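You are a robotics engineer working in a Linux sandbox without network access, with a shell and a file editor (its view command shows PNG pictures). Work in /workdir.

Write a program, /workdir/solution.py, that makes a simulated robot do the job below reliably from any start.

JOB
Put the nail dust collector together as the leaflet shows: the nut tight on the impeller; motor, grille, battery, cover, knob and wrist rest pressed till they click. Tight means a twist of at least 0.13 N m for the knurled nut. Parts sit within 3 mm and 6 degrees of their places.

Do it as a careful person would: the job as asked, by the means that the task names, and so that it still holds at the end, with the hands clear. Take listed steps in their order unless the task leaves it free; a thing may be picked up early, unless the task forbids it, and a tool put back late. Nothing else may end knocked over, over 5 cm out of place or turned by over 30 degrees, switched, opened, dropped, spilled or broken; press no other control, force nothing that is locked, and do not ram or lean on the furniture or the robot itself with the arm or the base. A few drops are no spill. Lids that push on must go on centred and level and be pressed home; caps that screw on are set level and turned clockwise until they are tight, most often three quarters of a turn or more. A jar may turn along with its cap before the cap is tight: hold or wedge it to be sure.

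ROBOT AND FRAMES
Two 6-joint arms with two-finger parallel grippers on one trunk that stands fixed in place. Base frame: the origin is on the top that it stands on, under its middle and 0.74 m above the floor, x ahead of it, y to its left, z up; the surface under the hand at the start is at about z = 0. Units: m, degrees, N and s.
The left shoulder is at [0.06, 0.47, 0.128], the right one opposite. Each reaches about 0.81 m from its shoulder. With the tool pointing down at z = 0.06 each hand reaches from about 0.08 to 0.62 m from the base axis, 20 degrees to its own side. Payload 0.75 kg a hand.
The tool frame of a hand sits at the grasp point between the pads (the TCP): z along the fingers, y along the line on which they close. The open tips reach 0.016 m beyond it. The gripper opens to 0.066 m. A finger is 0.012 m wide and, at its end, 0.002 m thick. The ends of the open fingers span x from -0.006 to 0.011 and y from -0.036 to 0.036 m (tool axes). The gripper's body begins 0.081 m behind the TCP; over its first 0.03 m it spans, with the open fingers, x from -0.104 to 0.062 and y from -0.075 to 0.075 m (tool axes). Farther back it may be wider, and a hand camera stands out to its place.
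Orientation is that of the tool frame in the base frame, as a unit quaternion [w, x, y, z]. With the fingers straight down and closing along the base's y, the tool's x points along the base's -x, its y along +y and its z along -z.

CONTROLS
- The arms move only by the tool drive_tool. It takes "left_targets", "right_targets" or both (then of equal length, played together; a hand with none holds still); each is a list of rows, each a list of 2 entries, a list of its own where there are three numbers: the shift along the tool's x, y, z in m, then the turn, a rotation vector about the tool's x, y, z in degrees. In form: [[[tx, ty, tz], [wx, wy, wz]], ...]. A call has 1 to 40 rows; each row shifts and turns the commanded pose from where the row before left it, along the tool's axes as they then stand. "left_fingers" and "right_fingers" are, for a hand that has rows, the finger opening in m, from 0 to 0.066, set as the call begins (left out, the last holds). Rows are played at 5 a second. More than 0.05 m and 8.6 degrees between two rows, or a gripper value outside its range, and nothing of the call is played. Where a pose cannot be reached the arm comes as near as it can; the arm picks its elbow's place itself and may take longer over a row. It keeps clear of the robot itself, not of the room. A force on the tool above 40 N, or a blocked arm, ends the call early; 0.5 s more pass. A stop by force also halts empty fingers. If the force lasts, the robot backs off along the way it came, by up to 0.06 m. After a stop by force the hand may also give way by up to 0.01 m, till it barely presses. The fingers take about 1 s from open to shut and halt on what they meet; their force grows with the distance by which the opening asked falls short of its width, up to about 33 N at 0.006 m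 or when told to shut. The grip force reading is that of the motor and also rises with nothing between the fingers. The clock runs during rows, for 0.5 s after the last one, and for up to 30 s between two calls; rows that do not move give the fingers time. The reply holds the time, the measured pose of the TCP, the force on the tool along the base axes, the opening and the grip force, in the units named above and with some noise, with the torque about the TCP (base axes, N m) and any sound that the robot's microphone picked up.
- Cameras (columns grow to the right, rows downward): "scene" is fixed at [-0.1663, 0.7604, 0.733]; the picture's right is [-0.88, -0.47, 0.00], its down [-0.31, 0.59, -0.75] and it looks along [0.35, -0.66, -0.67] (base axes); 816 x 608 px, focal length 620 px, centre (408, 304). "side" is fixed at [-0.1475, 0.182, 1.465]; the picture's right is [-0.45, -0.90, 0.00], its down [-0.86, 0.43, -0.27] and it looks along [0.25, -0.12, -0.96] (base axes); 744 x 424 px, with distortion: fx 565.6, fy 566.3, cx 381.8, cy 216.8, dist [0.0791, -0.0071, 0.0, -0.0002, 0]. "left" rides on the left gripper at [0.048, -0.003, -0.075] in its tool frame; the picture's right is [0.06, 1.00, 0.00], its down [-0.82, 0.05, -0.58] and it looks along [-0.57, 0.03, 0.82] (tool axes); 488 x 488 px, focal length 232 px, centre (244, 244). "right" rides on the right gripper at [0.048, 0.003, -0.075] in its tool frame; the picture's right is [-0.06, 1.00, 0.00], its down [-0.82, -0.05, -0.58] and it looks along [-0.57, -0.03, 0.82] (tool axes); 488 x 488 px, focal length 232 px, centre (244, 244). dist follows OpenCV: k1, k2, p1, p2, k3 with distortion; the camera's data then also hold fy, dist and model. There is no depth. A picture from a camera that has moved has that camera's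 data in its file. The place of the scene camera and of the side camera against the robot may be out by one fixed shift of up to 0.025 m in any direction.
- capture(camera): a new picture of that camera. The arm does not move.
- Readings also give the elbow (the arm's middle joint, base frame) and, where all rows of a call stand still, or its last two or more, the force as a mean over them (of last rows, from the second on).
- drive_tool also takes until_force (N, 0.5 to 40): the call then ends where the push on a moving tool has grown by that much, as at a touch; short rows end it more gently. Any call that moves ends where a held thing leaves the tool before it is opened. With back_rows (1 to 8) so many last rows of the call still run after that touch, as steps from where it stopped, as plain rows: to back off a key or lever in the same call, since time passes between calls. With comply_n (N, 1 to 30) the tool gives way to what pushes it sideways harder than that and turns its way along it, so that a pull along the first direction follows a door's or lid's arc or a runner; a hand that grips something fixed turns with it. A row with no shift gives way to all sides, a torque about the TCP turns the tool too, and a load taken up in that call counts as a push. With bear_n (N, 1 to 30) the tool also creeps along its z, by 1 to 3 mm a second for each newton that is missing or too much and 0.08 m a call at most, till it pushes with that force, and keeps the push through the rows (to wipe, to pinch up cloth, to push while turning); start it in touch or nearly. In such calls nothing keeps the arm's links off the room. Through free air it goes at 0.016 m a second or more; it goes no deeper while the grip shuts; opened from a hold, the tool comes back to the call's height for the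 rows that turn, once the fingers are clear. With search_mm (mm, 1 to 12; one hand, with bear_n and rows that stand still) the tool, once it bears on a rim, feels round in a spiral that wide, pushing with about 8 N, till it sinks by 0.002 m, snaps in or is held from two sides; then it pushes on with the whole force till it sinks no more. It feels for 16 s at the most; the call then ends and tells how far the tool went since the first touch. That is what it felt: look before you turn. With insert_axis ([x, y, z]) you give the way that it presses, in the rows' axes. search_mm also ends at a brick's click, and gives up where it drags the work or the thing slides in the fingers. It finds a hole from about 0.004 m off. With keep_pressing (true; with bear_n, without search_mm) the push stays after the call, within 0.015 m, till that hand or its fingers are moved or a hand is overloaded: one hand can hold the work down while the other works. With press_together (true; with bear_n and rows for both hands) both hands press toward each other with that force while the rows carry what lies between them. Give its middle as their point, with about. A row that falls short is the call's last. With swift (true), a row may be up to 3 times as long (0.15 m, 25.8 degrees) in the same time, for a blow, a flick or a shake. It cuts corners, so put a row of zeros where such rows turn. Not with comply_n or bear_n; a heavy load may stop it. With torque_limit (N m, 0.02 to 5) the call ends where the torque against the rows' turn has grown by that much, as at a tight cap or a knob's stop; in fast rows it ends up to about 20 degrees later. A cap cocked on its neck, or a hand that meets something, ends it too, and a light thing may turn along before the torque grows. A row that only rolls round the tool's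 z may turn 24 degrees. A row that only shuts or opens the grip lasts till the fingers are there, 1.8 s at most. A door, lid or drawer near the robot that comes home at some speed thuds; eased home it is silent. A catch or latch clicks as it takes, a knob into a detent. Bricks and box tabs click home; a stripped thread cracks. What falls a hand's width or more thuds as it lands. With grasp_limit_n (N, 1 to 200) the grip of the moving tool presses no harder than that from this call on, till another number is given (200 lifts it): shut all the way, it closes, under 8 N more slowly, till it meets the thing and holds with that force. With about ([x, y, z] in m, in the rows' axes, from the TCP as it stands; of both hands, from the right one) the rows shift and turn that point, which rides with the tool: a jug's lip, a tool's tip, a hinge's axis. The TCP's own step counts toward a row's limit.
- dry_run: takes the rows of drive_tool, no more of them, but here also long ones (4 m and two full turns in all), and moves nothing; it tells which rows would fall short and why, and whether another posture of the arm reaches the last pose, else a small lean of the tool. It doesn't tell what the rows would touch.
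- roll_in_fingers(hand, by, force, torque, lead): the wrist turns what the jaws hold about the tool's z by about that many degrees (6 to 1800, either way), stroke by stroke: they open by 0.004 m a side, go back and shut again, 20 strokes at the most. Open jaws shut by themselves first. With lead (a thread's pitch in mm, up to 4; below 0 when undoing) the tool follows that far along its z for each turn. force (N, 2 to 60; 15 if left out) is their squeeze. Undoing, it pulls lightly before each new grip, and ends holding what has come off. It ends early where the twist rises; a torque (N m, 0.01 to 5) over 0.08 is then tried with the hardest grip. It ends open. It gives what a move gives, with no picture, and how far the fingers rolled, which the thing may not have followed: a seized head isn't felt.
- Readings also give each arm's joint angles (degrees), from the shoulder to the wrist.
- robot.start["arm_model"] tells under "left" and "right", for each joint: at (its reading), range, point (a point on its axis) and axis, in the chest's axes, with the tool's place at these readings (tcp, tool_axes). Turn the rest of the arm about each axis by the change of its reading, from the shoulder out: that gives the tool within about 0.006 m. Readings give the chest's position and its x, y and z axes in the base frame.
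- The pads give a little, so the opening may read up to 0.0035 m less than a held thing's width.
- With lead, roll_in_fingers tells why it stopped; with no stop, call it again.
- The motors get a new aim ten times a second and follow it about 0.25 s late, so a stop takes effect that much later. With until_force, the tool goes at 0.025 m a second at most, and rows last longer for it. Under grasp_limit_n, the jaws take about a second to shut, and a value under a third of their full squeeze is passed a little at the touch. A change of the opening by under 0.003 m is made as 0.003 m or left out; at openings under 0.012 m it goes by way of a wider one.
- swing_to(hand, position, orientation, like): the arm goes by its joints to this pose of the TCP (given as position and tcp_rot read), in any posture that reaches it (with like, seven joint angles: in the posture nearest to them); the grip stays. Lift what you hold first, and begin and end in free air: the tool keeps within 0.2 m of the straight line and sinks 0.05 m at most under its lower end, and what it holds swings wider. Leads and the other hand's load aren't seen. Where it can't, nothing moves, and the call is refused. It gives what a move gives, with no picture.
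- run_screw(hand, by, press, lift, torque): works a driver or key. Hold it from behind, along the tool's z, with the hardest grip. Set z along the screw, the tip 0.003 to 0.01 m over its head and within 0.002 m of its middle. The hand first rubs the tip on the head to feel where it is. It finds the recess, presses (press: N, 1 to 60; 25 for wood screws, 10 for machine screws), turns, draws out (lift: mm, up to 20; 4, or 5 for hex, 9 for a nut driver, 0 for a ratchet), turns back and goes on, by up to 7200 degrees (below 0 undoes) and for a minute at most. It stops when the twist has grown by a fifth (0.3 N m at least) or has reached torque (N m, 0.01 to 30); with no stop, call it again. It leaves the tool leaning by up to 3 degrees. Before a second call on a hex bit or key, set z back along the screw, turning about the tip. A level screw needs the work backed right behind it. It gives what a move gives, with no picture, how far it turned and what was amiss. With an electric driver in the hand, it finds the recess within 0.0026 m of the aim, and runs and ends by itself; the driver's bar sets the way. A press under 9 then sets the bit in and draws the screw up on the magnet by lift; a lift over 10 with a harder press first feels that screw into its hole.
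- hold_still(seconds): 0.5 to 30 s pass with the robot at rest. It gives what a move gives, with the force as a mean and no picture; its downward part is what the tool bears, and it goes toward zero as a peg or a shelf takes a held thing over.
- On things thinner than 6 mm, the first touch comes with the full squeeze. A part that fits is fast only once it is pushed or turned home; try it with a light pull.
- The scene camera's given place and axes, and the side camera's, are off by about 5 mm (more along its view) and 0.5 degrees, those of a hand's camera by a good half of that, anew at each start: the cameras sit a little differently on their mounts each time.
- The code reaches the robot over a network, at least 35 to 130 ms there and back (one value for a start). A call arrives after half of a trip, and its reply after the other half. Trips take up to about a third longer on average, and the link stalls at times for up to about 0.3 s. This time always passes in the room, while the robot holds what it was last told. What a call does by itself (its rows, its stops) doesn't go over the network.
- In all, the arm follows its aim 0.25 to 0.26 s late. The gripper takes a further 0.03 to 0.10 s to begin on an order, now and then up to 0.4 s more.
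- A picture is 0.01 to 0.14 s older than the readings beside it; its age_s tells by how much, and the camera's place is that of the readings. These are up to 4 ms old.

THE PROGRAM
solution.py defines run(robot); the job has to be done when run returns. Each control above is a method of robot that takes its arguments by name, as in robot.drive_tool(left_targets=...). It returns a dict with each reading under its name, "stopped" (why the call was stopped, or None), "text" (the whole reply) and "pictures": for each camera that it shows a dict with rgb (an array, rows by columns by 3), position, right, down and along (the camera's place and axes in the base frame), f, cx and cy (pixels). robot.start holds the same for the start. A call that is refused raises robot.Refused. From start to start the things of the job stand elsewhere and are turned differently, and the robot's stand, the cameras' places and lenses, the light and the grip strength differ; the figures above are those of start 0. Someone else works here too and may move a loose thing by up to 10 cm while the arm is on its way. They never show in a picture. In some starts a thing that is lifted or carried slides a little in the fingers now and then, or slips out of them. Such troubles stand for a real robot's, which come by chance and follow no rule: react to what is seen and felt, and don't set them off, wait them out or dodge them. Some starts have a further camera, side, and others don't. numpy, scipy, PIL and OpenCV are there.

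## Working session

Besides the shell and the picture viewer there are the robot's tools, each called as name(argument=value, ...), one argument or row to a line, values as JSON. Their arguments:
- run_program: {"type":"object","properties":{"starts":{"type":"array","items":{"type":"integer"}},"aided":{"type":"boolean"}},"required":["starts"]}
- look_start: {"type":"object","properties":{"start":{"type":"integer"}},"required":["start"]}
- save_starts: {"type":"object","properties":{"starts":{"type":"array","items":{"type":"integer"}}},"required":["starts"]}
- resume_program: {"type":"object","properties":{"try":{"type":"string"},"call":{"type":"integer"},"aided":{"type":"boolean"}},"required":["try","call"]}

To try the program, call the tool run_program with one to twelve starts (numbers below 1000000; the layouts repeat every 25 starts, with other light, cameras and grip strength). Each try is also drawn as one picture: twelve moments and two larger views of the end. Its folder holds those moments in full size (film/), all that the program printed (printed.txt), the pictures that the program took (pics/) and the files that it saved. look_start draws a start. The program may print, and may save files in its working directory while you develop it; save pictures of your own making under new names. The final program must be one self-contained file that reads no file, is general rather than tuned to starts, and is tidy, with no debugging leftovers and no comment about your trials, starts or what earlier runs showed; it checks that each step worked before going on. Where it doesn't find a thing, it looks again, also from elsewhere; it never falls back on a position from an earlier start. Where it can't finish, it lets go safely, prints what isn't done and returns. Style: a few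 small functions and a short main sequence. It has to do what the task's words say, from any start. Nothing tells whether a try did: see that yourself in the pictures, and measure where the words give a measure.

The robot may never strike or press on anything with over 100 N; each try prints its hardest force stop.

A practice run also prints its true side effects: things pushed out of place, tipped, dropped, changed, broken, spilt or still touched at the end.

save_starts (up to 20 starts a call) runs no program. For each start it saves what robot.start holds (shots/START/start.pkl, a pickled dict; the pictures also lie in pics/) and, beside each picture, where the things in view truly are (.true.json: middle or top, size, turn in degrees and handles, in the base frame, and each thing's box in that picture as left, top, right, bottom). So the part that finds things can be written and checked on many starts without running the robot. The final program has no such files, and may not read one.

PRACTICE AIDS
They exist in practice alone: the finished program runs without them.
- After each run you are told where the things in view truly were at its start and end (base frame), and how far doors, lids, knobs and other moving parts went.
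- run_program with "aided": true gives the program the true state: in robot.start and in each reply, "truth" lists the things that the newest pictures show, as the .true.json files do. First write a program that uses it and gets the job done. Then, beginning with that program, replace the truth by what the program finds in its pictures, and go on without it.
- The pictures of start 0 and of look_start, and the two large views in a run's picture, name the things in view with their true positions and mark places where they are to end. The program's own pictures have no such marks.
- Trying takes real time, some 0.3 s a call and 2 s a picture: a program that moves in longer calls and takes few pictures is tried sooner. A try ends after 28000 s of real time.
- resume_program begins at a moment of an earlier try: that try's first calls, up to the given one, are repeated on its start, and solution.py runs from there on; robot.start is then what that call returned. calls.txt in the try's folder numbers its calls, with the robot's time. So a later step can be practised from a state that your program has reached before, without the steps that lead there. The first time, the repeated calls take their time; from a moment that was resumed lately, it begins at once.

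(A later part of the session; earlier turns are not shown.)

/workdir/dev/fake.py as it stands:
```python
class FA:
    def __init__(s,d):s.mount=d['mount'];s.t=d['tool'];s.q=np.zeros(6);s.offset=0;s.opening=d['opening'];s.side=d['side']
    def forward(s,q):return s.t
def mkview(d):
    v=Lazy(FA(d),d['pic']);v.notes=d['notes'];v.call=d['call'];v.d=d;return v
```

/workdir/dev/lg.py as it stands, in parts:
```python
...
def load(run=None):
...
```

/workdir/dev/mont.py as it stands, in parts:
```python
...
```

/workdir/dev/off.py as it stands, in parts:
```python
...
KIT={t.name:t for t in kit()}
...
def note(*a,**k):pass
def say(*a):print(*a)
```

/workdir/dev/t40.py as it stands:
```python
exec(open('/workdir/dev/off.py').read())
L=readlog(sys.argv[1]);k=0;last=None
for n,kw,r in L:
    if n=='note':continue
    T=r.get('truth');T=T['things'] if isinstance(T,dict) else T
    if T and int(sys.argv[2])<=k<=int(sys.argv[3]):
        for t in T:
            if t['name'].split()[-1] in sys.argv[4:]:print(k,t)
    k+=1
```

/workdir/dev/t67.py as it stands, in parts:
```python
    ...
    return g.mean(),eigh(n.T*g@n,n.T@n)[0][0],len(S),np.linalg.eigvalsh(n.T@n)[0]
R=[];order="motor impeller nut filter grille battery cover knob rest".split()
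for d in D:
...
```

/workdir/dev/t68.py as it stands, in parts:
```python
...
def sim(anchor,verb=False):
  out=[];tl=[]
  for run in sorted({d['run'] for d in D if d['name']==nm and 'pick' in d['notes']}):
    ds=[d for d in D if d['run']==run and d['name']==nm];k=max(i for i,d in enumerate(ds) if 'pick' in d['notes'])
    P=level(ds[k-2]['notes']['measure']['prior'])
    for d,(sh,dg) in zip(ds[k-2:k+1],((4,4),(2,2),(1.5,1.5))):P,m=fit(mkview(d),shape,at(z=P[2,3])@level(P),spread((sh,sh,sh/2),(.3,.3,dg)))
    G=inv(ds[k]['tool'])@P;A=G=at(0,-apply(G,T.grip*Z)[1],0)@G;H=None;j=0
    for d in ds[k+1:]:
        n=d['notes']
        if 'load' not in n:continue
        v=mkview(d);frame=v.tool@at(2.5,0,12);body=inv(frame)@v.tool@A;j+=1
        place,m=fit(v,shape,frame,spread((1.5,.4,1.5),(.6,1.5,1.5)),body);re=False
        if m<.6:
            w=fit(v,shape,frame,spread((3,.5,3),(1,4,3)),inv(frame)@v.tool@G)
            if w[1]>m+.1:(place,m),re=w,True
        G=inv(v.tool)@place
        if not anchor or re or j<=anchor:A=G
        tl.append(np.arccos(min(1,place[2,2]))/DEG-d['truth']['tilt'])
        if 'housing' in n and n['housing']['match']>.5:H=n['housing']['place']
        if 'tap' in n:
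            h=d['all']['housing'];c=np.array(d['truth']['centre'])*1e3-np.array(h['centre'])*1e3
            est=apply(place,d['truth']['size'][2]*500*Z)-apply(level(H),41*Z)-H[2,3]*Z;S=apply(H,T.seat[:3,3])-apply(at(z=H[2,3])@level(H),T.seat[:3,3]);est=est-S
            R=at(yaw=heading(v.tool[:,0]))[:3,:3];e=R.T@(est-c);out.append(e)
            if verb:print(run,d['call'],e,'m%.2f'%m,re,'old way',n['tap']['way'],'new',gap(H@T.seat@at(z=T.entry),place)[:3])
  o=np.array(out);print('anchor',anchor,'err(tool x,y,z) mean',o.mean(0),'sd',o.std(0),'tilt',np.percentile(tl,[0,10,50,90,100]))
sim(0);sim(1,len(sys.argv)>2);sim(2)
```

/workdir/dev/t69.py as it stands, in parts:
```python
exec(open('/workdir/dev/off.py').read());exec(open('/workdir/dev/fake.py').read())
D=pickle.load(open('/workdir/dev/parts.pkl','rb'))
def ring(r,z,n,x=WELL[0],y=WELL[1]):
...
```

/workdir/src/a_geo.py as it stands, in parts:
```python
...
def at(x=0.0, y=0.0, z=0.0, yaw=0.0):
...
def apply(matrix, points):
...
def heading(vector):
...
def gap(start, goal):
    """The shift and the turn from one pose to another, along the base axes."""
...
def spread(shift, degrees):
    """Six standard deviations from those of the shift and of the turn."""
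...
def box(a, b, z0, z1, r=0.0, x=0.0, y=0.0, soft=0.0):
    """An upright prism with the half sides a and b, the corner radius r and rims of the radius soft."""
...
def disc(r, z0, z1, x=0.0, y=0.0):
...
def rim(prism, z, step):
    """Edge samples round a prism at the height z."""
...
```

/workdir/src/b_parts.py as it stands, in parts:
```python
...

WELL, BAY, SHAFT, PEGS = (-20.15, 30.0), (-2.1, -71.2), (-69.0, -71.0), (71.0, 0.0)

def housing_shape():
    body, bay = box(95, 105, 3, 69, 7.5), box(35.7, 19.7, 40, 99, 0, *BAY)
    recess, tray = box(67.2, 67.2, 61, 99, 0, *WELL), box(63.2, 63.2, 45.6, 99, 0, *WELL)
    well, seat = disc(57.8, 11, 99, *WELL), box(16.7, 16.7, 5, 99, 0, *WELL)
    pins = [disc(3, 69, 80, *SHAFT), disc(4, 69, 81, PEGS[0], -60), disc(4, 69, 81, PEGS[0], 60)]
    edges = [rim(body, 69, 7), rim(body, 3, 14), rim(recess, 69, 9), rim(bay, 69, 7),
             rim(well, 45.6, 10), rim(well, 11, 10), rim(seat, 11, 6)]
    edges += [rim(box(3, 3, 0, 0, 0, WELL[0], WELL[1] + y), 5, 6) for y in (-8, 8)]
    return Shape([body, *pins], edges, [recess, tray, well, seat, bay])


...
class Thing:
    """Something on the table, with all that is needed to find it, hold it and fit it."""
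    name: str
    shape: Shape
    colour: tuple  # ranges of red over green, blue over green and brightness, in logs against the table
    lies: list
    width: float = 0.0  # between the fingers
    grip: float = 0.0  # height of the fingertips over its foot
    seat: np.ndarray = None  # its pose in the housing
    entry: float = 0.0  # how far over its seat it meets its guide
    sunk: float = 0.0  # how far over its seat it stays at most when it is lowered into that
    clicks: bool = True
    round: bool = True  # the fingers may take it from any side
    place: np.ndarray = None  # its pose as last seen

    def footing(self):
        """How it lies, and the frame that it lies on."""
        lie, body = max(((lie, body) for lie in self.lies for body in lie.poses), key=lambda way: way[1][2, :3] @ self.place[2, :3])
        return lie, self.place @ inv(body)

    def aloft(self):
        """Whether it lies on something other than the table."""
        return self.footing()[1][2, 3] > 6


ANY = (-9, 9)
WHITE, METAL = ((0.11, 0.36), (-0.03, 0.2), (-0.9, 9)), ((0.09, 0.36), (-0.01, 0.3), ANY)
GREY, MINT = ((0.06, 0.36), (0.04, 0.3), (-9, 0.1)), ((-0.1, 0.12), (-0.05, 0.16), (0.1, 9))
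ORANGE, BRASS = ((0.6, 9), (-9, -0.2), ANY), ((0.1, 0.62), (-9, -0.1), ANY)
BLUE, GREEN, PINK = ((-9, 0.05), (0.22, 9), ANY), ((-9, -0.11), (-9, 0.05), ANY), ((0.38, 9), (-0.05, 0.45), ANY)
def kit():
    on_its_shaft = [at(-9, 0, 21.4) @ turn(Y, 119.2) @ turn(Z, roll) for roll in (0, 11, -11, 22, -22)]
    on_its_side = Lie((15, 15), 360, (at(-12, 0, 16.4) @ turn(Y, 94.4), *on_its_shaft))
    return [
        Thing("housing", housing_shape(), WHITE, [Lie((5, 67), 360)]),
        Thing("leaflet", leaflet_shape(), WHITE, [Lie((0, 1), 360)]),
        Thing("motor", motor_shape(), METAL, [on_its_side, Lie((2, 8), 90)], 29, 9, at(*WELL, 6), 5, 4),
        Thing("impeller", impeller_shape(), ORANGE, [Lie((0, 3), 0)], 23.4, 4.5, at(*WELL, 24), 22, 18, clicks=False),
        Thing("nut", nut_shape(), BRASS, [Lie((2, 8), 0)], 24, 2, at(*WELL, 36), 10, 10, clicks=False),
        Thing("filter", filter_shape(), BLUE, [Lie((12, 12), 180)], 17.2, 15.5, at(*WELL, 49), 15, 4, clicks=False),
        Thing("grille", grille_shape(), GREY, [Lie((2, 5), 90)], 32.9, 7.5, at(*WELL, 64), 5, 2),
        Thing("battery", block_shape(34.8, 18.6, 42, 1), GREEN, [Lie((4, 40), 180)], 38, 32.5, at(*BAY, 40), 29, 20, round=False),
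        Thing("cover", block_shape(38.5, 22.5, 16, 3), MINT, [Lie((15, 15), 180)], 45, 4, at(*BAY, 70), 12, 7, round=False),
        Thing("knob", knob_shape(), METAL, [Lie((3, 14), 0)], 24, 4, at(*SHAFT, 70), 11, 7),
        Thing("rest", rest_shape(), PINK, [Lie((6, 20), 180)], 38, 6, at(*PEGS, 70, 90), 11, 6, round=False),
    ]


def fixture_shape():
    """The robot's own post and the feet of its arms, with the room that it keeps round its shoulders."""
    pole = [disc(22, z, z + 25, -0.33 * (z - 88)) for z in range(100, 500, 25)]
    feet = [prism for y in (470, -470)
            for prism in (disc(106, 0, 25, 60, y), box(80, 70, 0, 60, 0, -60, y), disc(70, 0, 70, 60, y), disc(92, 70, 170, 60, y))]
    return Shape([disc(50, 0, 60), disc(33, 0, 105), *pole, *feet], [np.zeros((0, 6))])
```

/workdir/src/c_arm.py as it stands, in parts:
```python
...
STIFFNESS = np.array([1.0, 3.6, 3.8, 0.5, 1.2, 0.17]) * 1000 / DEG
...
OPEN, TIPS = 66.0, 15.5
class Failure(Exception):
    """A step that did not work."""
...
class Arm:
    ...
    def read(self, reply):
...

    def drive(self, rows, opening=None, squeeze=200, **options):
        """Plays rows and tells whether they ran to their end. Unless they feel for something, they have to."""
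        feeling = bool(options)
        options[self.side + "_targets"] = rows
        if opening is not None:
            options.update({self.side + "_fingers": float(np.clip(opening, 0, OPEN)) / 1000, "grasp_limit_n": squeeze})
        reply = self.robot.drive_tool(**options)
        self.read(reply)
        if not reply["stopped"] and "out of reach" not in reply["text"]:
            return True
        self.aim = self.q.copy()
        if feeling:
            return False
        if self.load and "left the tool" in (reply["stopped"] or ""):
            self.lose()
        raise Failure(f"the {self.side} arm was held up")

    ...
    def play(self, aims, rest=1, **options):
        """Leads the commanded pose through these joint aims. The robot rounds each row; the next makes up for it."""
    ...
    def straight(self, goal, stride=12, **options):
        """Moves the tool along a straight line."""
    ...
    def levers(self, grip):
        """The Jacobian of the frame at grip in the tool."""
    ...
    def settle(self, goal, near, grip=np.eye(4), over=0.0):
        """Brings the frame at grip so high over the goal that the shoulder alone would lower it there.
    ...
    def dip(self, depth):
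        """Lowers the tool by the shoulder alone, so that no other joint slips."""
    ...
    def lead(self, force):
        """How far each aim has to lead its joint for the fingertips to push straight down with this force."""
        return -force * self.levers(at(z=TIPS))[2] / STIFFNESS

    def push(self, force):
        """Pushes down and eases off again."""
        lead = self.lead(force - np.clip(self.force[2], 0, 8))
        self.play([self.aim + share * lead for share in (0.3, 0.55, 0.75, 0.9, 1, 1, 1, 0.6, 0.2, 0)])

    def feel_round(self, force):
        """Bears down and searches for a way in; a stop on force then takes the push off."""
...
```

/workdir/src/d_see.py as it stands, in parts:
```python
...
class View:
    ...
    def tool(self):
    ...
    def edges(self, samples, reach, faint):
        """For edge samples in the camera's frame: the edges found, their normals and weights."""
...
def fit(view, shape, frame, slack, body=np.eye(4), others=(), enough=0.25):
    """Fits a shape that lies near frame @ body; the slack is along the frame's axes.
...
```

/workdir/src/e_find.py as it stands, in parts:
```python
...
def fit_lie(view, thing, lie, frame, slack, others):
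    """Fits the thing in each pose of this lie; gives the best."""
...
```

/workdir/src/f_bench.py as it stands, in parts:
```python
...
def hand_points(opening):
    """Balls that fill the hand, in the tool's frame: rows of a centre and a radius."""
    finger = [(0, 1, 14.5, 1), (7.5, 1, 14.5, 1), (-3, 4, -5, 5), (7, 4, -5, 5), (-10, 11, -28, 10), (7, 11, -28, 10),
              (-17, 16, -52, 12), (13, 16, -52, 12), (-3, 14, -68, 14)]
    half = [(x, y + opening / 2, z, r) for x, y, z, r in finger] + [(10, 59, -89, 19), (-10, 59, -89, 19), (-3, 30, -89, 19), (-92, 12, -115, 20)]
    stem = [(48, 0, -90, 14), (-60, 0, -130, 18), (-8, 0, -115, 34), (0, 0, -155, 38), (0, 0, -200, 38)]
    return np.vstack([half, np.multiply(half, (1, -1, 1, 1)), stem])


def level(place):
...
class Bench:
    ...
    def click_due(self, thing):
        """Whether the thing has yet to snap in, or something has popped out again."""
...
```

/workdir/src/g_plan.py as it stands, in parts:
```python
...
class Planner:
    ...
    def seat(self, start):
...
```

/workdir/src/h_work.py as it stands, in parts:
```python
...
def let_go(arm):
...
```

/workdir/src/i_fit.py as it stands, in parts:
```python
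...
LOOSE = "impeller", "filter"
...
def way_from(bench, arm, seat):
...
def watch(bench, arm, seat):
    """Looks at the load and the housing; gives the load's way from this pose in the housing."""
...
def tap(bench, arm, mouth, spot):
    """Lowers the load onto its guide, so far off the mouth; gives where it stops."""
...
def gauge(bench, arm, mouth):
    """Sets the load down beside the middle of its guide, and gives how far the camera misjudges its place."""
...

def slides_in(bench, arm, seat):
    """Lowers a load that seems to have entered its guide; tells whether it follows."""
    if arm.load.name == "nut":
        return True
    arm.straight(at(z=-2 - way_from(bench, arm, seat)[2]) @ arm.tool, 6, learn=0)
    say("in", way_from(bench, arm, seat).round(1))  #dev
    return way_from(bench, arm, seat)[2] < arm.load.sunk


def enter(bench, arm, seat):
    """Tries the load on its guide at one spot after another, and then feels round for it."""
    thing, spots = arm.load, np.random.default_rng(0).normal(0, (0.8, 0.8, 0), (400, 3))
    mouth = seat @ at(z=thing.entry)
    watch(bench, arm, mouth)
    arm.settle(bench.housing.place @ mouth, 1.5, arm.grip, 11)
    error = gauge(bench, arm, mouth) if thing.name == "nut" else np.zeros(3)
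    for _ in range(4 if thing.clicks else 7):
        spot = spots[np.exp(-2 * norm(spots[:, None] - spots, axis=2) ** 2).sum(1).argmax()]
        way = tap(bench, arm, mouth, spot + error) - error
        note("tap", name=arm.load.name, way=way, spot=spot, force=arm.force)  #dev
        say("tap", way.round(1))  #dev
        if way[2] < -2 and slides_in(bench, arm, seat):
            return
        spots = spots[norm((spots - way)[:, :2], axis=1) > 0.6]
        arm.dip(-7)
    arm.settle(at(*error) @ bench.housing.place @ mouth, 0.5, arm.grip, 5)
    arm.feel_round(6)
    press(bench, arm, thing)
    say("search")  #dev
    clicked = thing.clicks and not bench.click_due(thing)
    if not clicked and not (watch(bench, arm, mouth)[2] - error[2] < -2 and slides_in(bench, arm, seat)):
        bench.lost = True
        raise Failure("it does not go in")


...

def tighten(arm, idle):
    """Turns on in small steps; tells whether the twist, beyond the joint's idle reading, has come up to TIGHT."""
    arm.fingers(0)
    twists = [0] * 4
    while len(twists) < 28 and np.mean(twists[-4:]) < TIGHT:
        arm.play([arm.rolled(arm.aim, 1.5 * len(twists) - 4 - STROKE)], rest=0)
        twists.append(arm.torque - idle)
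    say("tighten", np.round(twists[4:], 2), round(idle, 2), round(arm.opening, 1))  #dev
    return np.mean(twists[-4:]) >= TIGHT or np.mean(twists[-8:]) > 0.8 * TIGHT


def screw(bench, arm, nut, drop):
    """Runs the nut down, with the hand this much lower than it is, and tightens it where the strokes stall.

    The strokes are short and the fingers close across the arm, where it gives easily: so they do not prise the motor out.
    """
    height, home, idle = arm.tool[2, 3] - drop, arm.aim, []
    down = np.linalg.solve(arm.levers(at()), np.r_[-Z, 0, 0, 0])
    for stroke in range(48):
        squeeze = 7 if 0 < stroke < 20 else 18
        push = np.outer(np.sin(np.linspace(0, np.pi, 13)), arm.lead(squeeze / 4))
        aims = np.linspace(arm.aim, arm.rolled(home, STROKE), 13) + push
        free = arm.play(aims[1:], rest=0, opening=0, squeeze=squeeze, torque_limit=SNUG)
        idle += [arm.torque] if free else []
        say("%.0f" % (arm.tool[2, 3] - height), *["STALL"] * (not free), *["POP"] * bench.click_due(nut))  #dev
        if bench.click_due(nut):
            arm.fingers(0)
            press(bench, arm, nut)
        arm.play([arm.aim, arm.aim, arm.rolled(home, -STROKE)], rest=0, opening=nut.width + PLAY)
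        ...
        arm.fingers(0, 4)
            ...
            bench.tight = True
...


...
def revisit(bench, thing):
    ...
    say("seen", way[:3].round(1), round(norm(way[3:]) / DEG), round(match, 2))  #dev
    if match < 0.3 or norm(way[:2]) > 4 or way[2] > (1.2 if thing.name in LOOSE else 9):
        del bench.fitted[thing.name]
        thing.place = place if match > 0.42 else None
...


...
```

View /workdir/dev/m.png

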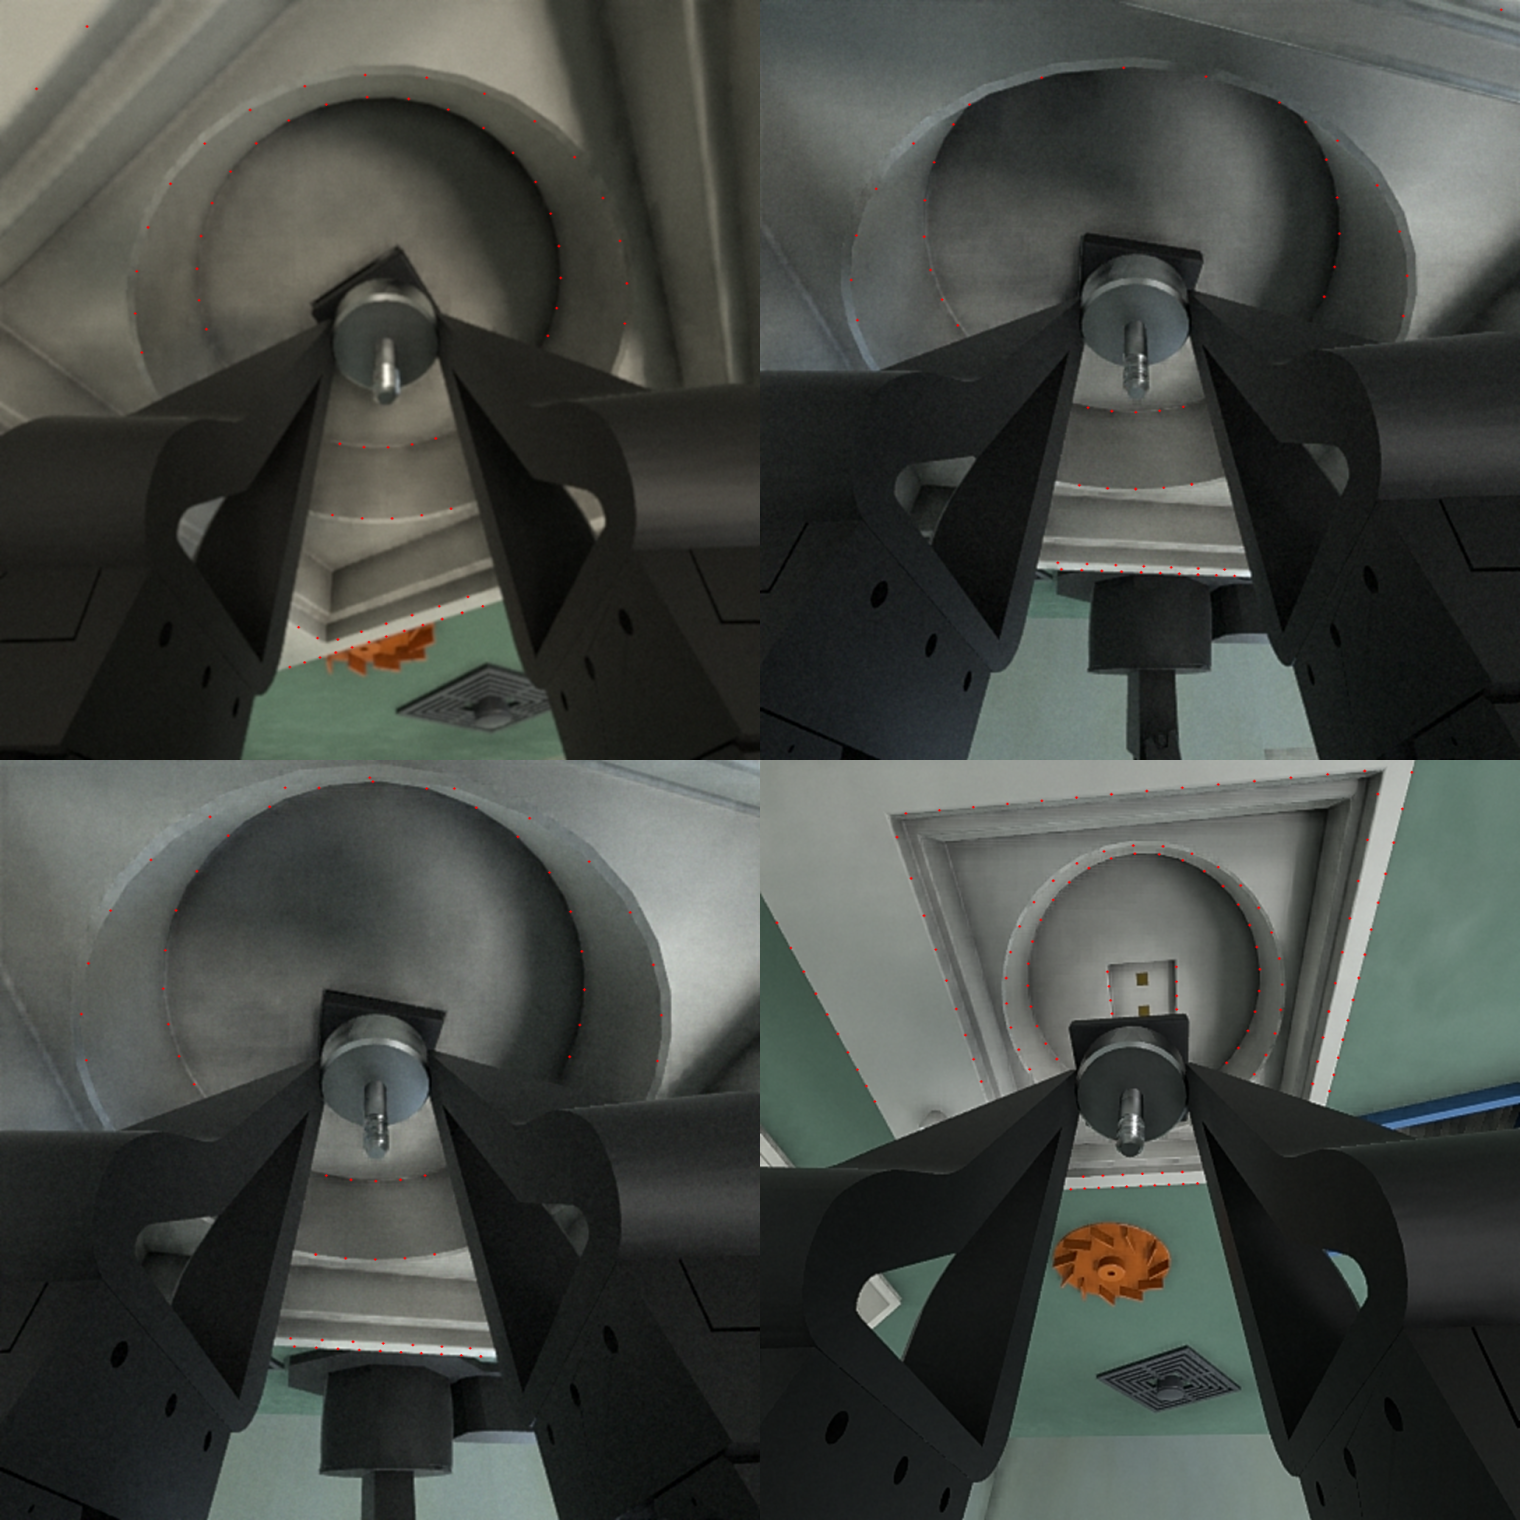

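```bash
cd /workdir && python - <<'E'
p='/workdir/src/b_parts.py';s=open(p).read()
s=s.replace("box(63.2, 63.2, 45.6, 99, 0, *WELL)","box(63.2, 63.2, 46.2, 99, 0, *WELL)").replace("disc(57.8, 11, 99, *WELL), box(16.7, 16.7, 5, 99, 0, *WELL)","disc(57.9, 12, 99, *WELL), box(16.8, 16.8, 5, 99, 0, *WELL)")
s=s.replace("rim(well, 45.6, 10), rim(well, 11, 10), rim(seat, 11, 6)]","rim(well, 46.2, 10), rim(well, 12, 10), rim(seat, 11.5, 6)]")
s=s.replace("(-20.15, 30.0)","(-20.1, 30.05)").replace("29, 9, at(*WELL, 6), 5, 4)","29, 9, at(*WELL, 6), 6, 3.5)")
open(p,'w').write(s)
E
cat > dev/t70.py <<'E'
exec(open('/workdir/dev/off.py').read());exec(open('/workdir/dev/fake.py').read())
D=pickle.load(open('/workdir/dev/parts.pkl','rb'));order="motor impeller nut filter grille battery cover knob rest".split()
for nm in sys.argv[1:]:
  T=KIT[nm];shape=T.shape;out=[];ms=[];seen=[]
  for run in sorted({d['run'] for d in D if d['name']==nm and 'pick' in d['notes']}):
    ds=[d for d in D if d['run']==run and d['name']==nm];k=max(i for i,d in enumerate(ds) if 'pick' in d['notes'])
    P=level(ds[k-2]['notes']['measure']['prior'])
    for d,(sh,dg) in zip(ds[k-2:k+1],((4,4),(2,2),(1.5,1.5))):P,m=fit(mkview(d),shape,at(z=P[2,3])@level(P),spread((sh,sh,sh/2),(.3,.3,dg)))
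    G=inv(ds[k]['tool'])@P;G=at(0,-apply(G,T.grip*Z)[1],0)@G;H=None
    for d in ds[k+1:]:
        n=d['notes'];v=mkview(d)
        if 'load' in n:
            frame=v.tool@at(2.5,0,12);body=inv(frame)@v.tool@G
            place,m=fit(v,shape,frame,spread((1.5,.4,1.5),(.6,1.5,1.5)),body)
            if m<.6:
                w=fit(v,shape,frame,spread((3,.5,3),(1,4,3)),body)
                if w[1]>m+.1:place,m=w
            G=inv(v.tool)@place
        if 'housing' in n:
            H0=n['housing']['prior'] if H is None else H;c=at(*T.seat[:2,3],60)
            oth=[(KIT[x].shape,H0@KIT[x].seat) for x in order[:order.index(nm)]]+[(shape,place if 'load' in n else H0@T.seat)]
            H1,mh=fit(v,KIT['housing'].shape,level(H0)@c,spread(2.5,(.7,.7,1.5)),inv(c),oth,.1);ms.append((mh,n['housing']['match']))
            if mh>.5:H=H1
        if 'after' in n and H is not None:
            goal=H@n['after']['seat'];pl,m=fit(v,shape,goal,spread((1.5,1.5,2.5),1.5),others=[(KIT['housing'].shape,H)]);seen.append((round(gap(goal,pl)[2],1),round(n['after']['way'][2],1)))
        if 'tap' in n and H is not None:
            h=d['all']['housing'];c=np.array(d['truth']['centre'])*1e3-np.array(h['centre'])*1e3
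            est=apply(place,d['truth']['size'][2]*500*Z)-apply(level(H),41*Z)-H[2,3]*Z;S=apply(H,T.seat[:3,3])-apply(at(z=H[2,3])@level(H),T.seat[:3,3]);est=est-S
            R=at(yaw=heading(v.tool[:,0]))[:3,:3];out.append(np.r_[R.T@(est-c),gap(H@T.seat@at(z=T.entry),place)[2],n['tap']['way'][2]])
  o=np.array(out);print(nm,'err(tool x,y,z) mean',o.mean(0)[:3],'sd',o.std(0)[:3],'housing match new/old',np.percentile(ms,[0,10,50],axis=0).T.ravel(),'\n  z new',o[:,3].round(1),'\n  z old',o[:,4].round(1),'\n  seen',np.array(seen).T)
E
python dev/t70.py motor impeller & python dev/t70.py nut filter; wait
```

```text
nut err(tool x,y,z) mean [-0.71  0.15 -2.29] sd [0.44 0.25 0.43] housing match new/old [0.78 0.81 0.83 0.69 0.71 0.77] 
  z new [-6.6 -5.8 -6.3 -5.9 -5.  -5.2 -5.7 -6.  -5.6 -6.1 -5.8 -6.1 -5.3] 
  z old [-4.1 -4.1 -4.  -3.8 -3.2 -3.7 -3.9 -4.2 -3.8 -4.  -4.  -3.7 -4.2] 
  seen [[-0.7]
 [-0.7]]
filter err(tool x,y,z) mean [ 0.32 -0.25  0.13] sd [0.86 0.47 0.57] housing match new/old [0.7  0.76 0.86 0.72 0.76 0.86] 
  z new [-1.1 -2.9 -5.4 -6.4 -6.3  0.4 -7.8 -2.9 -8.1 -7.2 -7.1 -4.7 -5.7] 
  z old [-1.1 -2.9 -5.4 -6.4 -6.3  0.4 -6.3 -3.  -8.1 -7.2 -7.2 -4.8 -5.7] 
  seen [[ 2.9 -1.2 -1.  -1.2 -1.  -1.  -1.1  0.2 -0.6 -1.3 -0.9 -1.2 -0.1]
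 [ 2.9 -1.2 -1.  -1.2 -1.  -1.  -1.1  0.2 -0.6 -1.3 -0.9 -1.2 -0.1]]
motor err(tool x,y,z) mean [-0.25  0.09 -0.89] sd [0.5  0.33 0.63] housing match new/old [0.67 0.69 0.76 0.56 0.6  0.67] 
  z new [-6.  -3.4 -0.4 -0.2 -0.6 -1.5 -1.8 -5.3 -3.6 -1.3 -5.5 -3.1 -4.  -0.6 -4.3 -1.7 -1.3 -5.7 -1.4 -2.8] 
  z old [-6.6 -5.2 -1.6 -1.3 -1.7 -2.3 -3.2 -3.1 -3.4 -2.5 -7.5 -4.  -5.3 -1.8 -4.3  1.   2.7 -6.5 -2.5 -3.3] 
  seen [[2.6 2.4 2.5]
 [3.7 1.8 1.9]]
impeller err(tool x,y,z) mean [ 0.24  0.11 -1.36] sd [0.3  0.51 0.39] housing match new/old [0.78 0.8  0.86 0.72 0.75 0.83] 
  z new [-6.7 -7.8 -7.7 -5.  -4.  -8.3 -6.  -5.8 -6.  -6.8 -7.4 -6.5 -3.8] 
  z old [-7.1 -7.9 -8.1 -5.1 -4.6 -8.3 -6.4 -6.2 -6.3 -7.1 -7.4 -6.8 -4.4] 
  seen [[-1.5 -1.6 -1.4 -1.6 -1.8 -1.6 -1.6 -1.5 -1.6 -1.6 -1.6 -1.7 -1.4]
 [-1.6 -1.9 -1.6 -1.8 -2.  -1.9 -1.8 -1.8 -1.8 -1.8 -1.8 -1.9 -1.7]]
```

```bash
cd /workdir && grep -o -E "^[a-z]+ [lr] [0-9.]+ (via)? ?[0-9]+;.*Trouble with the [a-z]+: [^.]*" runs/0{1[0-9],2[0-3]}_*/printed.txt | sed -E 's/; .*Trouble/ Trouble/' | cut -c1-150; ls runs/023_start1; grep -l -i "slip" runs/*/*.txt | head -20
```

```text
runs/018_start0/printed.txt:motor r 8.2 via 142 Trouble with the motor: it slipped out of the fingers
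runs/021_start7/printed.txt:motor r 8.7 via 234 Trouble with the motor: it has been moved
runs/021_start9/printed.txt:motor r 5.0  272 Trouble with the motor: it is out of the right arm's reach
runs/021_start9/printed.txt:motor l 4.5 via 520 Trouble with the motor: it has been moved
runs/021_start9/printed.txt:motor l 4.6 via 557 Trouble with the motor: it has been moved
runs/021_start9/printed.txt:motor l 4.6 via 606 Trouble with the motor: it has been moved
runs/021_start9/printed.txt:motor l 4.4 via 2019 Trouble with the motor: it has been moved
runs/021_start9/printed.txt:motor l 4.5 via 2051 Trouble with the motor: it has been moved
runs/022_start11/printed.txt:grille l 0.1  771 Trouble with the grille: it slipped out of the fingers
runs/022_start5/printed.txt:nut r 2.8  289 Trouble with the nut: the fingers find no hold on it
runs/022_start5/printed.txt:filter l 0.2  738 Trouble with the filter: it does not sit in its place
runs/022_start9/printed.txt:cover r 1.5  867 Trouble with the cover: it has been moved
runs/023_start1/printed.txt:grille l 0.3  766 Trouble with the grille: it slipped out of the fingers
runs/023_start13/printed.txt:motor r 4.4  187 Trouble with the motor: it has been moved
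runs/023_start14/printed.txt:motor l 4.5  189 Trouble with the motor: it has been moved
runs/023_start2/printed.txt:motor r 8.7 via 143 Trouble with the motor: it has been moved
calls.txt
film
film.png
log.pkl
marks.pkl
marks.txt
pics
printed.txt
solution.py
runs/014_start0/printed.txt
runs/018_start0/printed.txt
runs/022_start11/printed.txt
runs/023_start1/printed.txt
```

```bash
cd /workdir && grep -h "motor" runs/023_start{2,13,14}/printed.txt | cut -c1-200; cat runs/023_start2/marks.txt | head -5;  python dev/calls.py 023_start2 48 60 | cut -c1-170; python dev/t40.py 023_start2 47 60 motor | cut -c1-170 | awk '{k=$1; $1=""; if ($0!=p) print k,$0; p=$0}'; cat runs/023_start13/marks.txt | head -5; python dev/calls.py 023_start13 66 76 | cut -c1-170; python dev/t40.py 023_start13 64 76 motor | cut -c1-170 | awk '{k=$1; $1=""; if ($0!=p) print k,$0; p=$0}'
```

```text
motor r 8.7 via 143; Trouble with the motor: it has been moved.
motor r 9.5 via 173; 
motor r 4.6  218; tap [-0.7 0.3 -5.3]; in [-0.8 0.7 -1.3]; p 18;  snap; 
motor r 7.5 via 144; 
motor r 4.4  187; Trouble with the motor: it has been moved.
motor r 4.5  202; tap [-0.5 0.6 -7.5]; in [-0.9 1.4 -0.9]; p 18; p 27;  snap; 
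motor r 12.0 via 143; 
motor l 4.5  189; Trouble with the motor: it has been moved.
motor l 4.8  213; tap [0.4 -0. -4. ]; in [0.7 0.3 0.1]; p 18; snap ; 
48 motor
55 motor
74 motor
86 over motor
110 impeller
    misses {}
    cal {}
49 r 14 33.5s tips [ 407.9 -167.9   87.8] z [-6.7 28.7] q5 -95 F [-6.7, -3.3, -0.7] T -0.05 o 66.0 0.1 right_fingers=0.066 grasp_limit_n=200  
    measure motor m0.54 [ 399.6 -123.    15.5] [0.9 1.  0.5] [-0.2  0.   1.3] 
51 r 10 3.4s tips [ 404.6 -139.7   42.3] z [-7.  28.1] q5 -96 F [-5.2, -3.3, 1.4] T -0.01 o 39.0 0.0 right_fingers=0.039 grasp_limit_n=200  
    measure motor m0.45 [ 399.3 -123.    15.5] [-0.3 -0.  -0. ] [ 0.1 -0.   0.3] 
53 r 10 3.5s tips [ 399.8 -121.8   11.4] z [-7.5 28.1] q5 -98 F [-4.0, -3.9, 1.2] T 0.0 o 39.0 0.0  
    measure motor m0.41 [ 398.8 -122.2   15.6] [-0.5  0.8  0.1] [-0.2 -0.  -0.2] 
55 r 13 4.0s tips [ 399.2 -122.3  122.8] z [-7.7 27.9] q5 -86 F [0.0, 0.2, -3.9] T 0.05 o 39.0 0.2  
56 r 31 19.2s tips [ 416.2 -169.1   90.7] z [-6.7 28.8] q5 84 F [3.2, 3.0, -0.5] T 0.03 o 66.0 0.0 right_fingers=0.066 grasp_limit_n=200  
    measure motor m0.50 [ 399.  -123.    14.8] [-0.3  0.1 -0.8] [-0.1  0.  -1.4] 
58 r 10 3.5s tips [ 403.5 -144.9   42.3] z [-6.7 28.2] q5 84 F [0.7, 0.9, 2.7] T 0.01 o 39.0 0.0 right_fingers=0.039 grasp_limit_n=200  
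    measure motor m0.49 [ 398.9 -122.7   14.6] [-0.   0.2 -0.1] [ 0.1 -0.1  0.8] 
60 r 8 3.0s tips [ 403.5 -145.9   41.3] z [-6.6 27.9] q5 83 F [0.9, -0.5, -0.2] T 0.09 o 39.0 0.1  
47  {'name': 'fan motor', 'centre': [0.406, -0.141, 0.015], 'size': [0.032, 0.032, 0.04], 'yaw': -76.0, 'tilt': 95, 'foot_top_z': [-0.003, 0.032]}
48 motor
67 motor
74 motor
86 over motor
106 impeller
66 r 3 1.3s tips [ 306.  -323.8    7.2] z [-38.8  21.4] q5 -154 F [0.3, -4.8, 10.6] T 0.06 o 42.2 0.1 right_fingers=0.043 grasp_limit_n=200  
67 r 10 2.6s tips [ 366.1 -357.2   61.2] z [-38.9  21.6] q5 -151 F [-4.5, 0.5, 0.1] T -0.08 o 43.0 0.1  
68 r 24 9.0s tips [ 318.9 -323.   101.9] z [0.7 0.2] q5 -15 F [4.7, 2.3, 0.7] T 0.07 o 65.9 0.0 right_fingers=0.066 grasp_limit_n=200  
    measure motor m0.65 [ 317.6 -327.9    1.4] [ 2.6 -2.9  1.4] [ 0.1 -0.   0.4] 
70 r 10 2.8s tips [ 319.3 -325.8   52.2] z [0.2 0.4] q5 -17 F [0.2, 1.7, 2.3] T -0.03 o 39.1 0.0 right_fingers=0.039 grasp_limit_n=200  
    measure motor m0.53 [ 316.9 -328.     1.2] [-0.7 -0.1 -0.2] [-0.1 -0.  -0. ] 
72 r 11 3.0s tips [ 318.7 -325.4   10.9] z [-0.2  0.1] q5 -16 F [-0.2, -0.3, 2.6] T 0.06 o 39.1 0.1  
    measure motor m0.41 [ 317.6 -326.9   -0.1] [ 0.8  1.2 -1.3] [-0.3 -0.  -0.1] 
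74 r 13 3.4s tips [ 317.3 -326.6  127.4] z [-0.7 -0. ] q5 -16 F [0.5, 0.4, -2.4] T 0.04 o 39.1 0.0  
75 r 10 5.4s tips [ 321.4 -328.4  101.2] z [0.5 0.3] q5 13 F [1.5, -1.2, 2.4] T 0.04 o 65.9 0.1 right_fingers=0.066 grasp_limit_n=200  
    measure motor m0.63 [ 317.  -327.4    1.3] [0.1 0.6 0.1] [ 0.2 -0.  -0.2] 
64  {'name': 'fan motor', 'centre': [0.322, -0.321, 0.046], 'size': [0.032, 0.032, 0.04], 'yaw': -30.0, 'tilt': 15, 'foot_top_z': [0.022, 0.069]}
65  {'name': 'fan motor', 'centre': [0.323, -0.321, 0.025], 'size': [0.032, 0.032, 0.04], 'yaw': -29.0, 'tilt': 15, 'foot_top_z': [0.002, 0.049]}
66  {'name': 'fan motor', 'centre': [0.328, -0.324, 0.02], 'size': [0.032, 0.032, 0.04], 'yaw': -30.0, 'tilt': 0, 'foot_top_z': [0.0, 0.04]}
```

```bash
cd /workdir && grep -E "grille" runs/023_start1/marks.txt runs/022_start11/marks.txt;  python dev/calls.py 023_start1 322 332 | cut -c1-230; python dev/t40.py 023_start1 322 332 grille | cut -c1-170 | awk '{k=$1; $1=""; if ($0!=p) print k,$0; p=$0}';python dev/calls.py 022_start11 335 346 | cut -c1-230; python dev/t40.py 022_start11 335 346 grille | cut -c1-170 | awk '{k=$1; $1=""; if ($0!=p) print k,$0; p=$0}'; grep -i slip runs/014_start0/printed.txt runs/018_start0/printed.txt | cut -c1-250
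```

```text
runs/023_start1/marks.txt:314 grille
runs/023_start1/marks.txt:327 grille
runs/023_start1/marks.txt:364 over grille
runs/022_start11/marks.txt:319 grille
runs/022_start11/marks.txt:332 grille
runs/022_start11/marks.txt:371 over grille
    measure grille m0.74 [347.1 364.3  -1.3] [-0.2  0.1 -0.1] [ 0.1 -0.  -0.1] 
    pick {'name': 'grille', 'err': array([-0.47,  0.63,  0.01,  0.  , -0.  ,  0.  ])}
323 l 6 2.2s tips [349.8 363.3   5.6] z [-0.3  0.1] q5 9 F [0.8, 0.1, 4.4] T -0.15 o 32.9 33.2 left_fingers=0.0 grasp_limit_n=200  
    load grille m0.68 [-0.3 -0.  -0.7] [-0.1  0.1 -0.2]
325 l 13 3.9s tips [347.3 366.7 111.3] z [-0.4  0.6] q5 9 F [1.7, -1.0, 0.1] T 0.02 o 0.0 24.7 thud stopped in row 13 (left hand): the held thing left the tool; the commanded pose is now the measured 
326 l 3 1.3s tips [347.6 366.6 111.1] z [-0.3  0.6] q5 9 F [1.7, -0.4, 0.8] T 0.03 o 11.8 0.1 left_fingers=0.012 grasp_limit_n=200  
327 l 7 2.0s tips [345.5 375.2 127.5] z [-1.2  2.2] q5 9 F [1.3, 0.8, -3.5] T -0.04 o 11.8 0.1  
328 l 12 3.1s tips [299.9 509.7 274.5] z [-9.5 -2.3] q5 4 F [-0.3, -1.3, -2.1] T 0.08 o 65.9 0.1 left_fingers=0.066 grasp_limit_n=200  
330 l 12 3.1s tips [256.9 328.1 277.9] z [-6.8  6.3] q5 4 F [3.1, -1.0, 2.4] T 0.04 o 65.9 0.0 left_fingers=0.066 grasp_limit_n=200  
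332 l 12 3.2s tips [ 97.4 228.9 270.4] z [-1.5 10.5] q5 4 F [0.9, -3.5, 3.1] T 0.04 o 65.9 0.1 left_fingers=0.066 grasp_limit_n=200  
322  {'name': 'intake grille', 'centre': [0.355, 0.364, 0.009], 'size': [0.133, 0.133, 0.017], 'yaw': -15.0, 'tilt': 0, 'foot_top_z': [0.0, 0.017]}
323  {'name': 'intake grille', 'centre': [0.354, 0.364, 0.009], 'size': [0.133, 0.133, 0.017], 'yaw': -15.0, 'tilt': 0, 'foot_top_z': [0.0, 0.017]}
325  {'name': 'intake grille', 'centre': [0.352, 0.373, 0.009], 'size': [0.133, 0.133, 0.017], 'yaw': -15.0, 'tilt': 0, 'foot_top_z': [0.0, 0.017]}
335 l 12 3.2s tips [255.4 325.4 277.2] z [-6.9  6.2] q5 1 F [1.2, -0.3, 0.9] T -0.04 o 65.9 0.0 left_fingers=0.066  
337 l 12 3.3s tips [ 99.  230.7 274.4] z [-1.2 10. ] q5 0 F [1.0, -0.2, 0.1] T -0.04 o 65.9 0.0 left_fingers=0.066  
339 l 10 2.8s tips [ 82.4 151.6 267. ] z [  1.5 -17.7] q5 1 F [1.8, -4.3, 4.1] T -0.04 o 65.9 0.0 left_fingers=0.066  
341 l 12 3.2s tips [264.3 200.  263. ] z [  8.9 -12.8] q5 -1 F [-3.8, 2.2, -4.2] T 0.05 o 65.9 0.1 left_fingers=0.066  
343 l 12 3.2s tips [387.3 376.8 265.3] z [11.6 -3.6] q5 0 F [-4.3, 0.1, -4.6] T -0.01 o 65.9 0.0 left_fingers=0.066  
345 l 9 2.7s tips [317.7 470.1 274.8] z [-10.2  -0.1] q5 0 F [-4.7, -0.2, -4.0] T 0.05 o 65.9 0.1  
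346 r 7 2.1s tips [ 299.3 -509.   273.5] z [-10.    1.6] q5 2 F [5.0, 0.4, 3.4] T 0.05 o 65.9 0.0 right_fingers=0.066  
335  {'name': 'intake grille', 'centre': [0.339, 0.28, 0.009], 'size': [0.133, 0.133, 0.017], 'yaw': -77.0, 'tilt': 0, 'foot_top_z': [0.0, 0.017]}
runs/014_start0/printed.txt:it slipped out of the fingers
runs/018_start0/printed.txt:motor r 8.2 via 142; Trouble with the motor: it slipped out of the fingers.
```

```bash
cd /workdir && cp -r src src_023 && python - <<'E'
def sub(p,*pairs):
    p='/workdir/src/'+p;s=open(p).read()
    for a,b in pairs:
        assert s.count(a)==1,(p,a,s.count(a));s=s.replace(a,b)
    open(p,'w').write(s)
sub('c_arm.py',
('''    def drive(self, rows, opening=None, squeeze=200, **options):
        """Plays rows and tells whether they ran to their end. Unless they feel for something, they have to."""
        feeling = bool(options)
''','''    def drive(self, rows, opening=None, squeeze=200, pushing=False, **options):
        """Plays rows and tells whether they ran to their end. Unless they push or feel for something, they have to."""
        feeling = pushing or bool(options)
'''),
('''        """How far each aim has to lead its joint for the fingertips to push straight down with this force."""
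        return -force * self.levers(at(z=TIPS))[2] / STIFFNESS
''','''        """How far each aim has to lead its joint for the fingertips to push with this force."""
        return force @ self.levers(at(z=TIPS))[:3] / STIFFNESS
'''),
('''        """Pushes down and eases off again."""
        lead = self.lead(force - np.clip(self.force[2], 0, 8))
        self.play([self.aim + share * lead for share in (0.3, 0.55, 0.75, 0.9, 1, 1, 1, 0.6, 0.2, 0)])
''','''        """Adds this force to its push and eases off again."""
        shares = 0.3, 0.55, 0.75, 0.9, 1, 1, 1, 0.6, 0.2, 0
        self.play(self.aim + np.outer(shares, self.lead(force)), pushing=True)
'''))
sub('b_parts.py',
('''    sunk: float = 0.0  # how far over its seat it stays at most when it is lowered into that
''','''    sunk: float = 0.0  # how far over its seat its foot stays at most when it is lowered into that
'''),
('''        lie, body = max(((lie, body) for lie in self.lies for body in lie.poses), key=lambda way: way[1][2, :3] @ self.place[2, :3])
''','''        ways = [(lie, body) for lie in self.lies for body in lie.poses]
        lie, body = max(ways, key=lambda way: way[1][2, :3] @ self.place[2, :3])
'''),
('''        return self.footing()[1][2, 3] > 6
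''','''        return self.footing()[1][2, 3] > 6

    def sits(self, place, goal):
        """Whether, at this place, all of its foot is down in the guide that leads to the goal."""
        way = inv(goal) @ place
        return norm(way[:2, 3]) < 3 and apply(way, self.shape.edges[:, :3] * (1, 1, 0))[:, 2].max() < self.sunk
'''),
("at(*WELL, 49), 15, 4,","at(*WELL, 49), 15, 6,"),("at(*WELL, 64), 5, 2)","at(*WELL, 64), 5, 3.5)"),("at(*BAY, 70), 12, 7,","at(*BAY, 70), 12, 8,"),
('''    feet = [prism for y in (470, -470)
            for prism in (disc(106, 0, 25, 60, y), box(80, 70, 0, 60, 0, -60, y), disc(70, 0, 70, 60, y), disc(92, 70, 170, 60, y))]
''','''    feet = [prism for y in (470, -470) for prism in (disc(106, 0, 25, 60, y), box(80, 70, 0, 60, 0, -60, y),
                                                     disc(70, 0, 70, 60, y), disc(92, 70, 170, 60, y))]
'''))
sub('f_bench.py',
('''    half = [(x, y + opening / 2, z, r) for x, y, z, r in finger] + [(10, 59, -89, 19), (-10, 59, -89, 19), (-3, 30, -89, 19), (-92, 12, -115, 20)]
''','''    palm = [(10, 59, -89, 19), (-10, 59, -89, 19), (-3, 30, -89, 19), (-92, 12, -115, 20)]
    half = [(x, y + opening / 2, z, r) for x, y, z, r in finger] + palm
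'''))
s=open('/workdir/src/i_fit.py').read()
old=s[s.index('def slides_in'):s.index('def tighten')]
new='''def is_down(bench, arm, seat):
    return arm.load.sits(arm.tool @ arm.grip, bench.housing.place @ seat)


def slides_in(bench, arm, seat):
    """Lowers a load that seems to have entered its guide, and shoves it off the rim if it hangs there."""
    if arm.load.name == "nut":
        return True
    arm.straight(at(z=-2 - way_from(bench, arm, seat)[2]) @ arm.tool, 6, learn=0)
    say("in", way_from(bench, arm, seat).round(1))  #dev
    if not is_down(bench, arm, seat):
        aside = way_from(bench, arm, seat) * (1, 1, 0)
        arm.push(-aside * min(3, 5 / norm(aside)))
        arm.dip(min(7, watch(bench, arm, seat)[2] + 2))
        say("SHOVE", way_from(bench, arm, seat).round(1), is_down(bench, arm, seat))  #dev
    return is_down(bench, arm, seat)


def enter(bench, arm, seat):
    """Tries the load on its guide at one spot after another, and then feels round for it; tells whether it went in."""
    thing, spots = arm.load, np.random.default_rng(0).normal(0, (0.8, 0.8, 0), (400, 3))
    mouth, within = seat @ at(z=thing.entry), max(-2, 5.5 - thing.entry)
    watch(bench, arm, mouth)
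    arm.settle(bench.housing.place @ mouth, 1.5, arm.grip, 11)
    error = gauge(bench, arm, mouth) if thing.name == "nut" else np.zeros(3)
    for _ in range(4 if thing.clicks else 7):
        spot = spots[np.exp(-2 * norm(spots[:, None] - spots, axis=2) ** 2).sum(1).argmax()]
        way = tap(bench, arm, mouth, spot + error) - error
        note("tap", name=arm.load.name, way=way, spot=spot, force=arm.force)  #dev
        say("tap", way.round(1))  #dev
        if way[2] < within and slides_in(bench, arm, seat):
            return True
        spots = spots[norm((spots - way)[:, :2], axis=1) > 0.6]
        arm.dip(min(-7, way_from(bench, arm, mouth)[2] - 6))
    arm.settle(at(*error) @ bench.housing.place @ mouth, 0.5, arm.grip, 5)
    arm.feel_round(6)
    press(bench, arm, thing)
    say("search")  #dev
    clicked = thing.clicks and not bench.click_due(thing)
    return clicked or watch(bench, arm, mouth)[2] - error[2] < -2 and slides_in(bench, arm, seat)


def press(bench, arm, thing):
    """Pushes harder and harder till the snap is heard."""
    for force in (18, 27, 35):
        if bench.click_due(thing):
            arm.push((np.clip(arm.force[2], 0, 8) - force) * Z)
            say("p", force)  #dev


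def goes_home(bench, arm, seat):
    """Presses the load; if it does not click, it has to be down in its guide at least."""
    press(bench, arm, arm.load)
    if not (arm.load.clicks and bench.click_due(arm.load)):
        return True
    watch(bench, arm, seat)
    say("UNCLICKED", way_from(bench, arm, seat).round(1), is_down(bench, arm, seat))  #dev
    return is_down(bench, arm, seat)


'''
sub('i_fit.py',(old,new),
("arm.lead(squeeze / 4))","arm.lead(-squeeze / 4 * Z))"),
('''    enter(bench, arm, seat)
    bench.fitted[thing.name], arm.load = seat, None
    if thing.name == "nut":
        screw(bench, arm, thing, 5.5)
    press(bench, arm, thing)
    let_go(arm)
''','''    if not (enter(bench, arm, seat) and goes_home(bench, arm, seat)):
        bench.lost = True
        raise Failure("it does not go in")
    bench.fitted[thing.name], arm.load = seat, None
    if thing.name == "nut":
        screw(bench, arm, thing, 5.5)
        press(bench, arm, thing)
    let_go(arm)
'''),
('''    if match < 0.3 or norm(way[:2]) > 4 or way[2] > (1.2 if thing.name in LOOSE else 9):
''','''    if match < 0.3 or not thing.sits(place, goal) or thing.name in LOOSE and way[2] > 1.2:
'''))
E
cat > dev/t71.py <<'E'
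exec(open('/workdir/dev/off.py').read());exec(open('/workdir/dev/fake.py').read())
D=pickle.load(open('/workdir/dev/motor.pkl','rb'));T=KIT['motor'];r=[]
for d in D:
    n=d['notes']
    if 'measure' in n and d['truth'] and d['truth']['tilt']>45:
        T.place=n['measure']['prior'];lie,frame=T.footing();frame=at(z=frame[2,3])@level(frame)
        P,m=fit_lie(mkview(d),T,lie,frame,spread((3,3,1.5),(.3,.3,3)),());r.append((m,n['measure']['match'],gap(n['measure']['place'],P)[:3]))
    if 'load' in n and d['truth'] and d['truth']['tilt']>20:
        v=mkview(d);frame=v.tool@at(2.5,0,12);P,m=fit(v,T.shape,frame,spread((1.5,.4,1.5),(.6,1.5,1.5)),inv(frame)@v.tool@n['load']['grip']);print('%.2f/%.2f'%(m,n['load']['match']),end=' ')
a=np.array([x[:2] for x in r]);print('\n',np.percentile(a,[0,5,25,50,90],axis=0).T,np.abs([x[2] for x in r]).max(0))
E
python dev/t71.py
```

```text
0.57/0.60 0.71/0.69 0.57/0.59 0.53/0.65 0.54/0.50 0.60/0.57 0.61/0.55 0.61/0.65 0.66/0.66 0.49/0.47 0.61/0.61 0.57/0.57 0.70/0.61 0.56/0.60 0.60/0.68 0.56/0.45 0.48/0.66 0.67/0.58 0.71/0.56 0.68/0.65 0.54/0.56 0.62/0.64 0.66/0.64 0.66/0.58 0.56/0.51 0.61/0.73 0.45/0.52 0.56/0.54 0.54/0.47 0.76/0.64 0.66/0.60 0.40/0.56 0.50/0.65 0.55/0.60 0.71/0.71 0.51/0.49 0.54/0.49 0.67/0.53 0.65/0.55 0.71/0.60 0.65/0.67 0.62/0.58 0.72/0.60 0.51/0.54 
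 [[0.   0.06 0.13 0.47 0.6 ]
 [0.   0.11 0.17 0.48 0.57]] [15.96  8.64  7.71]
```

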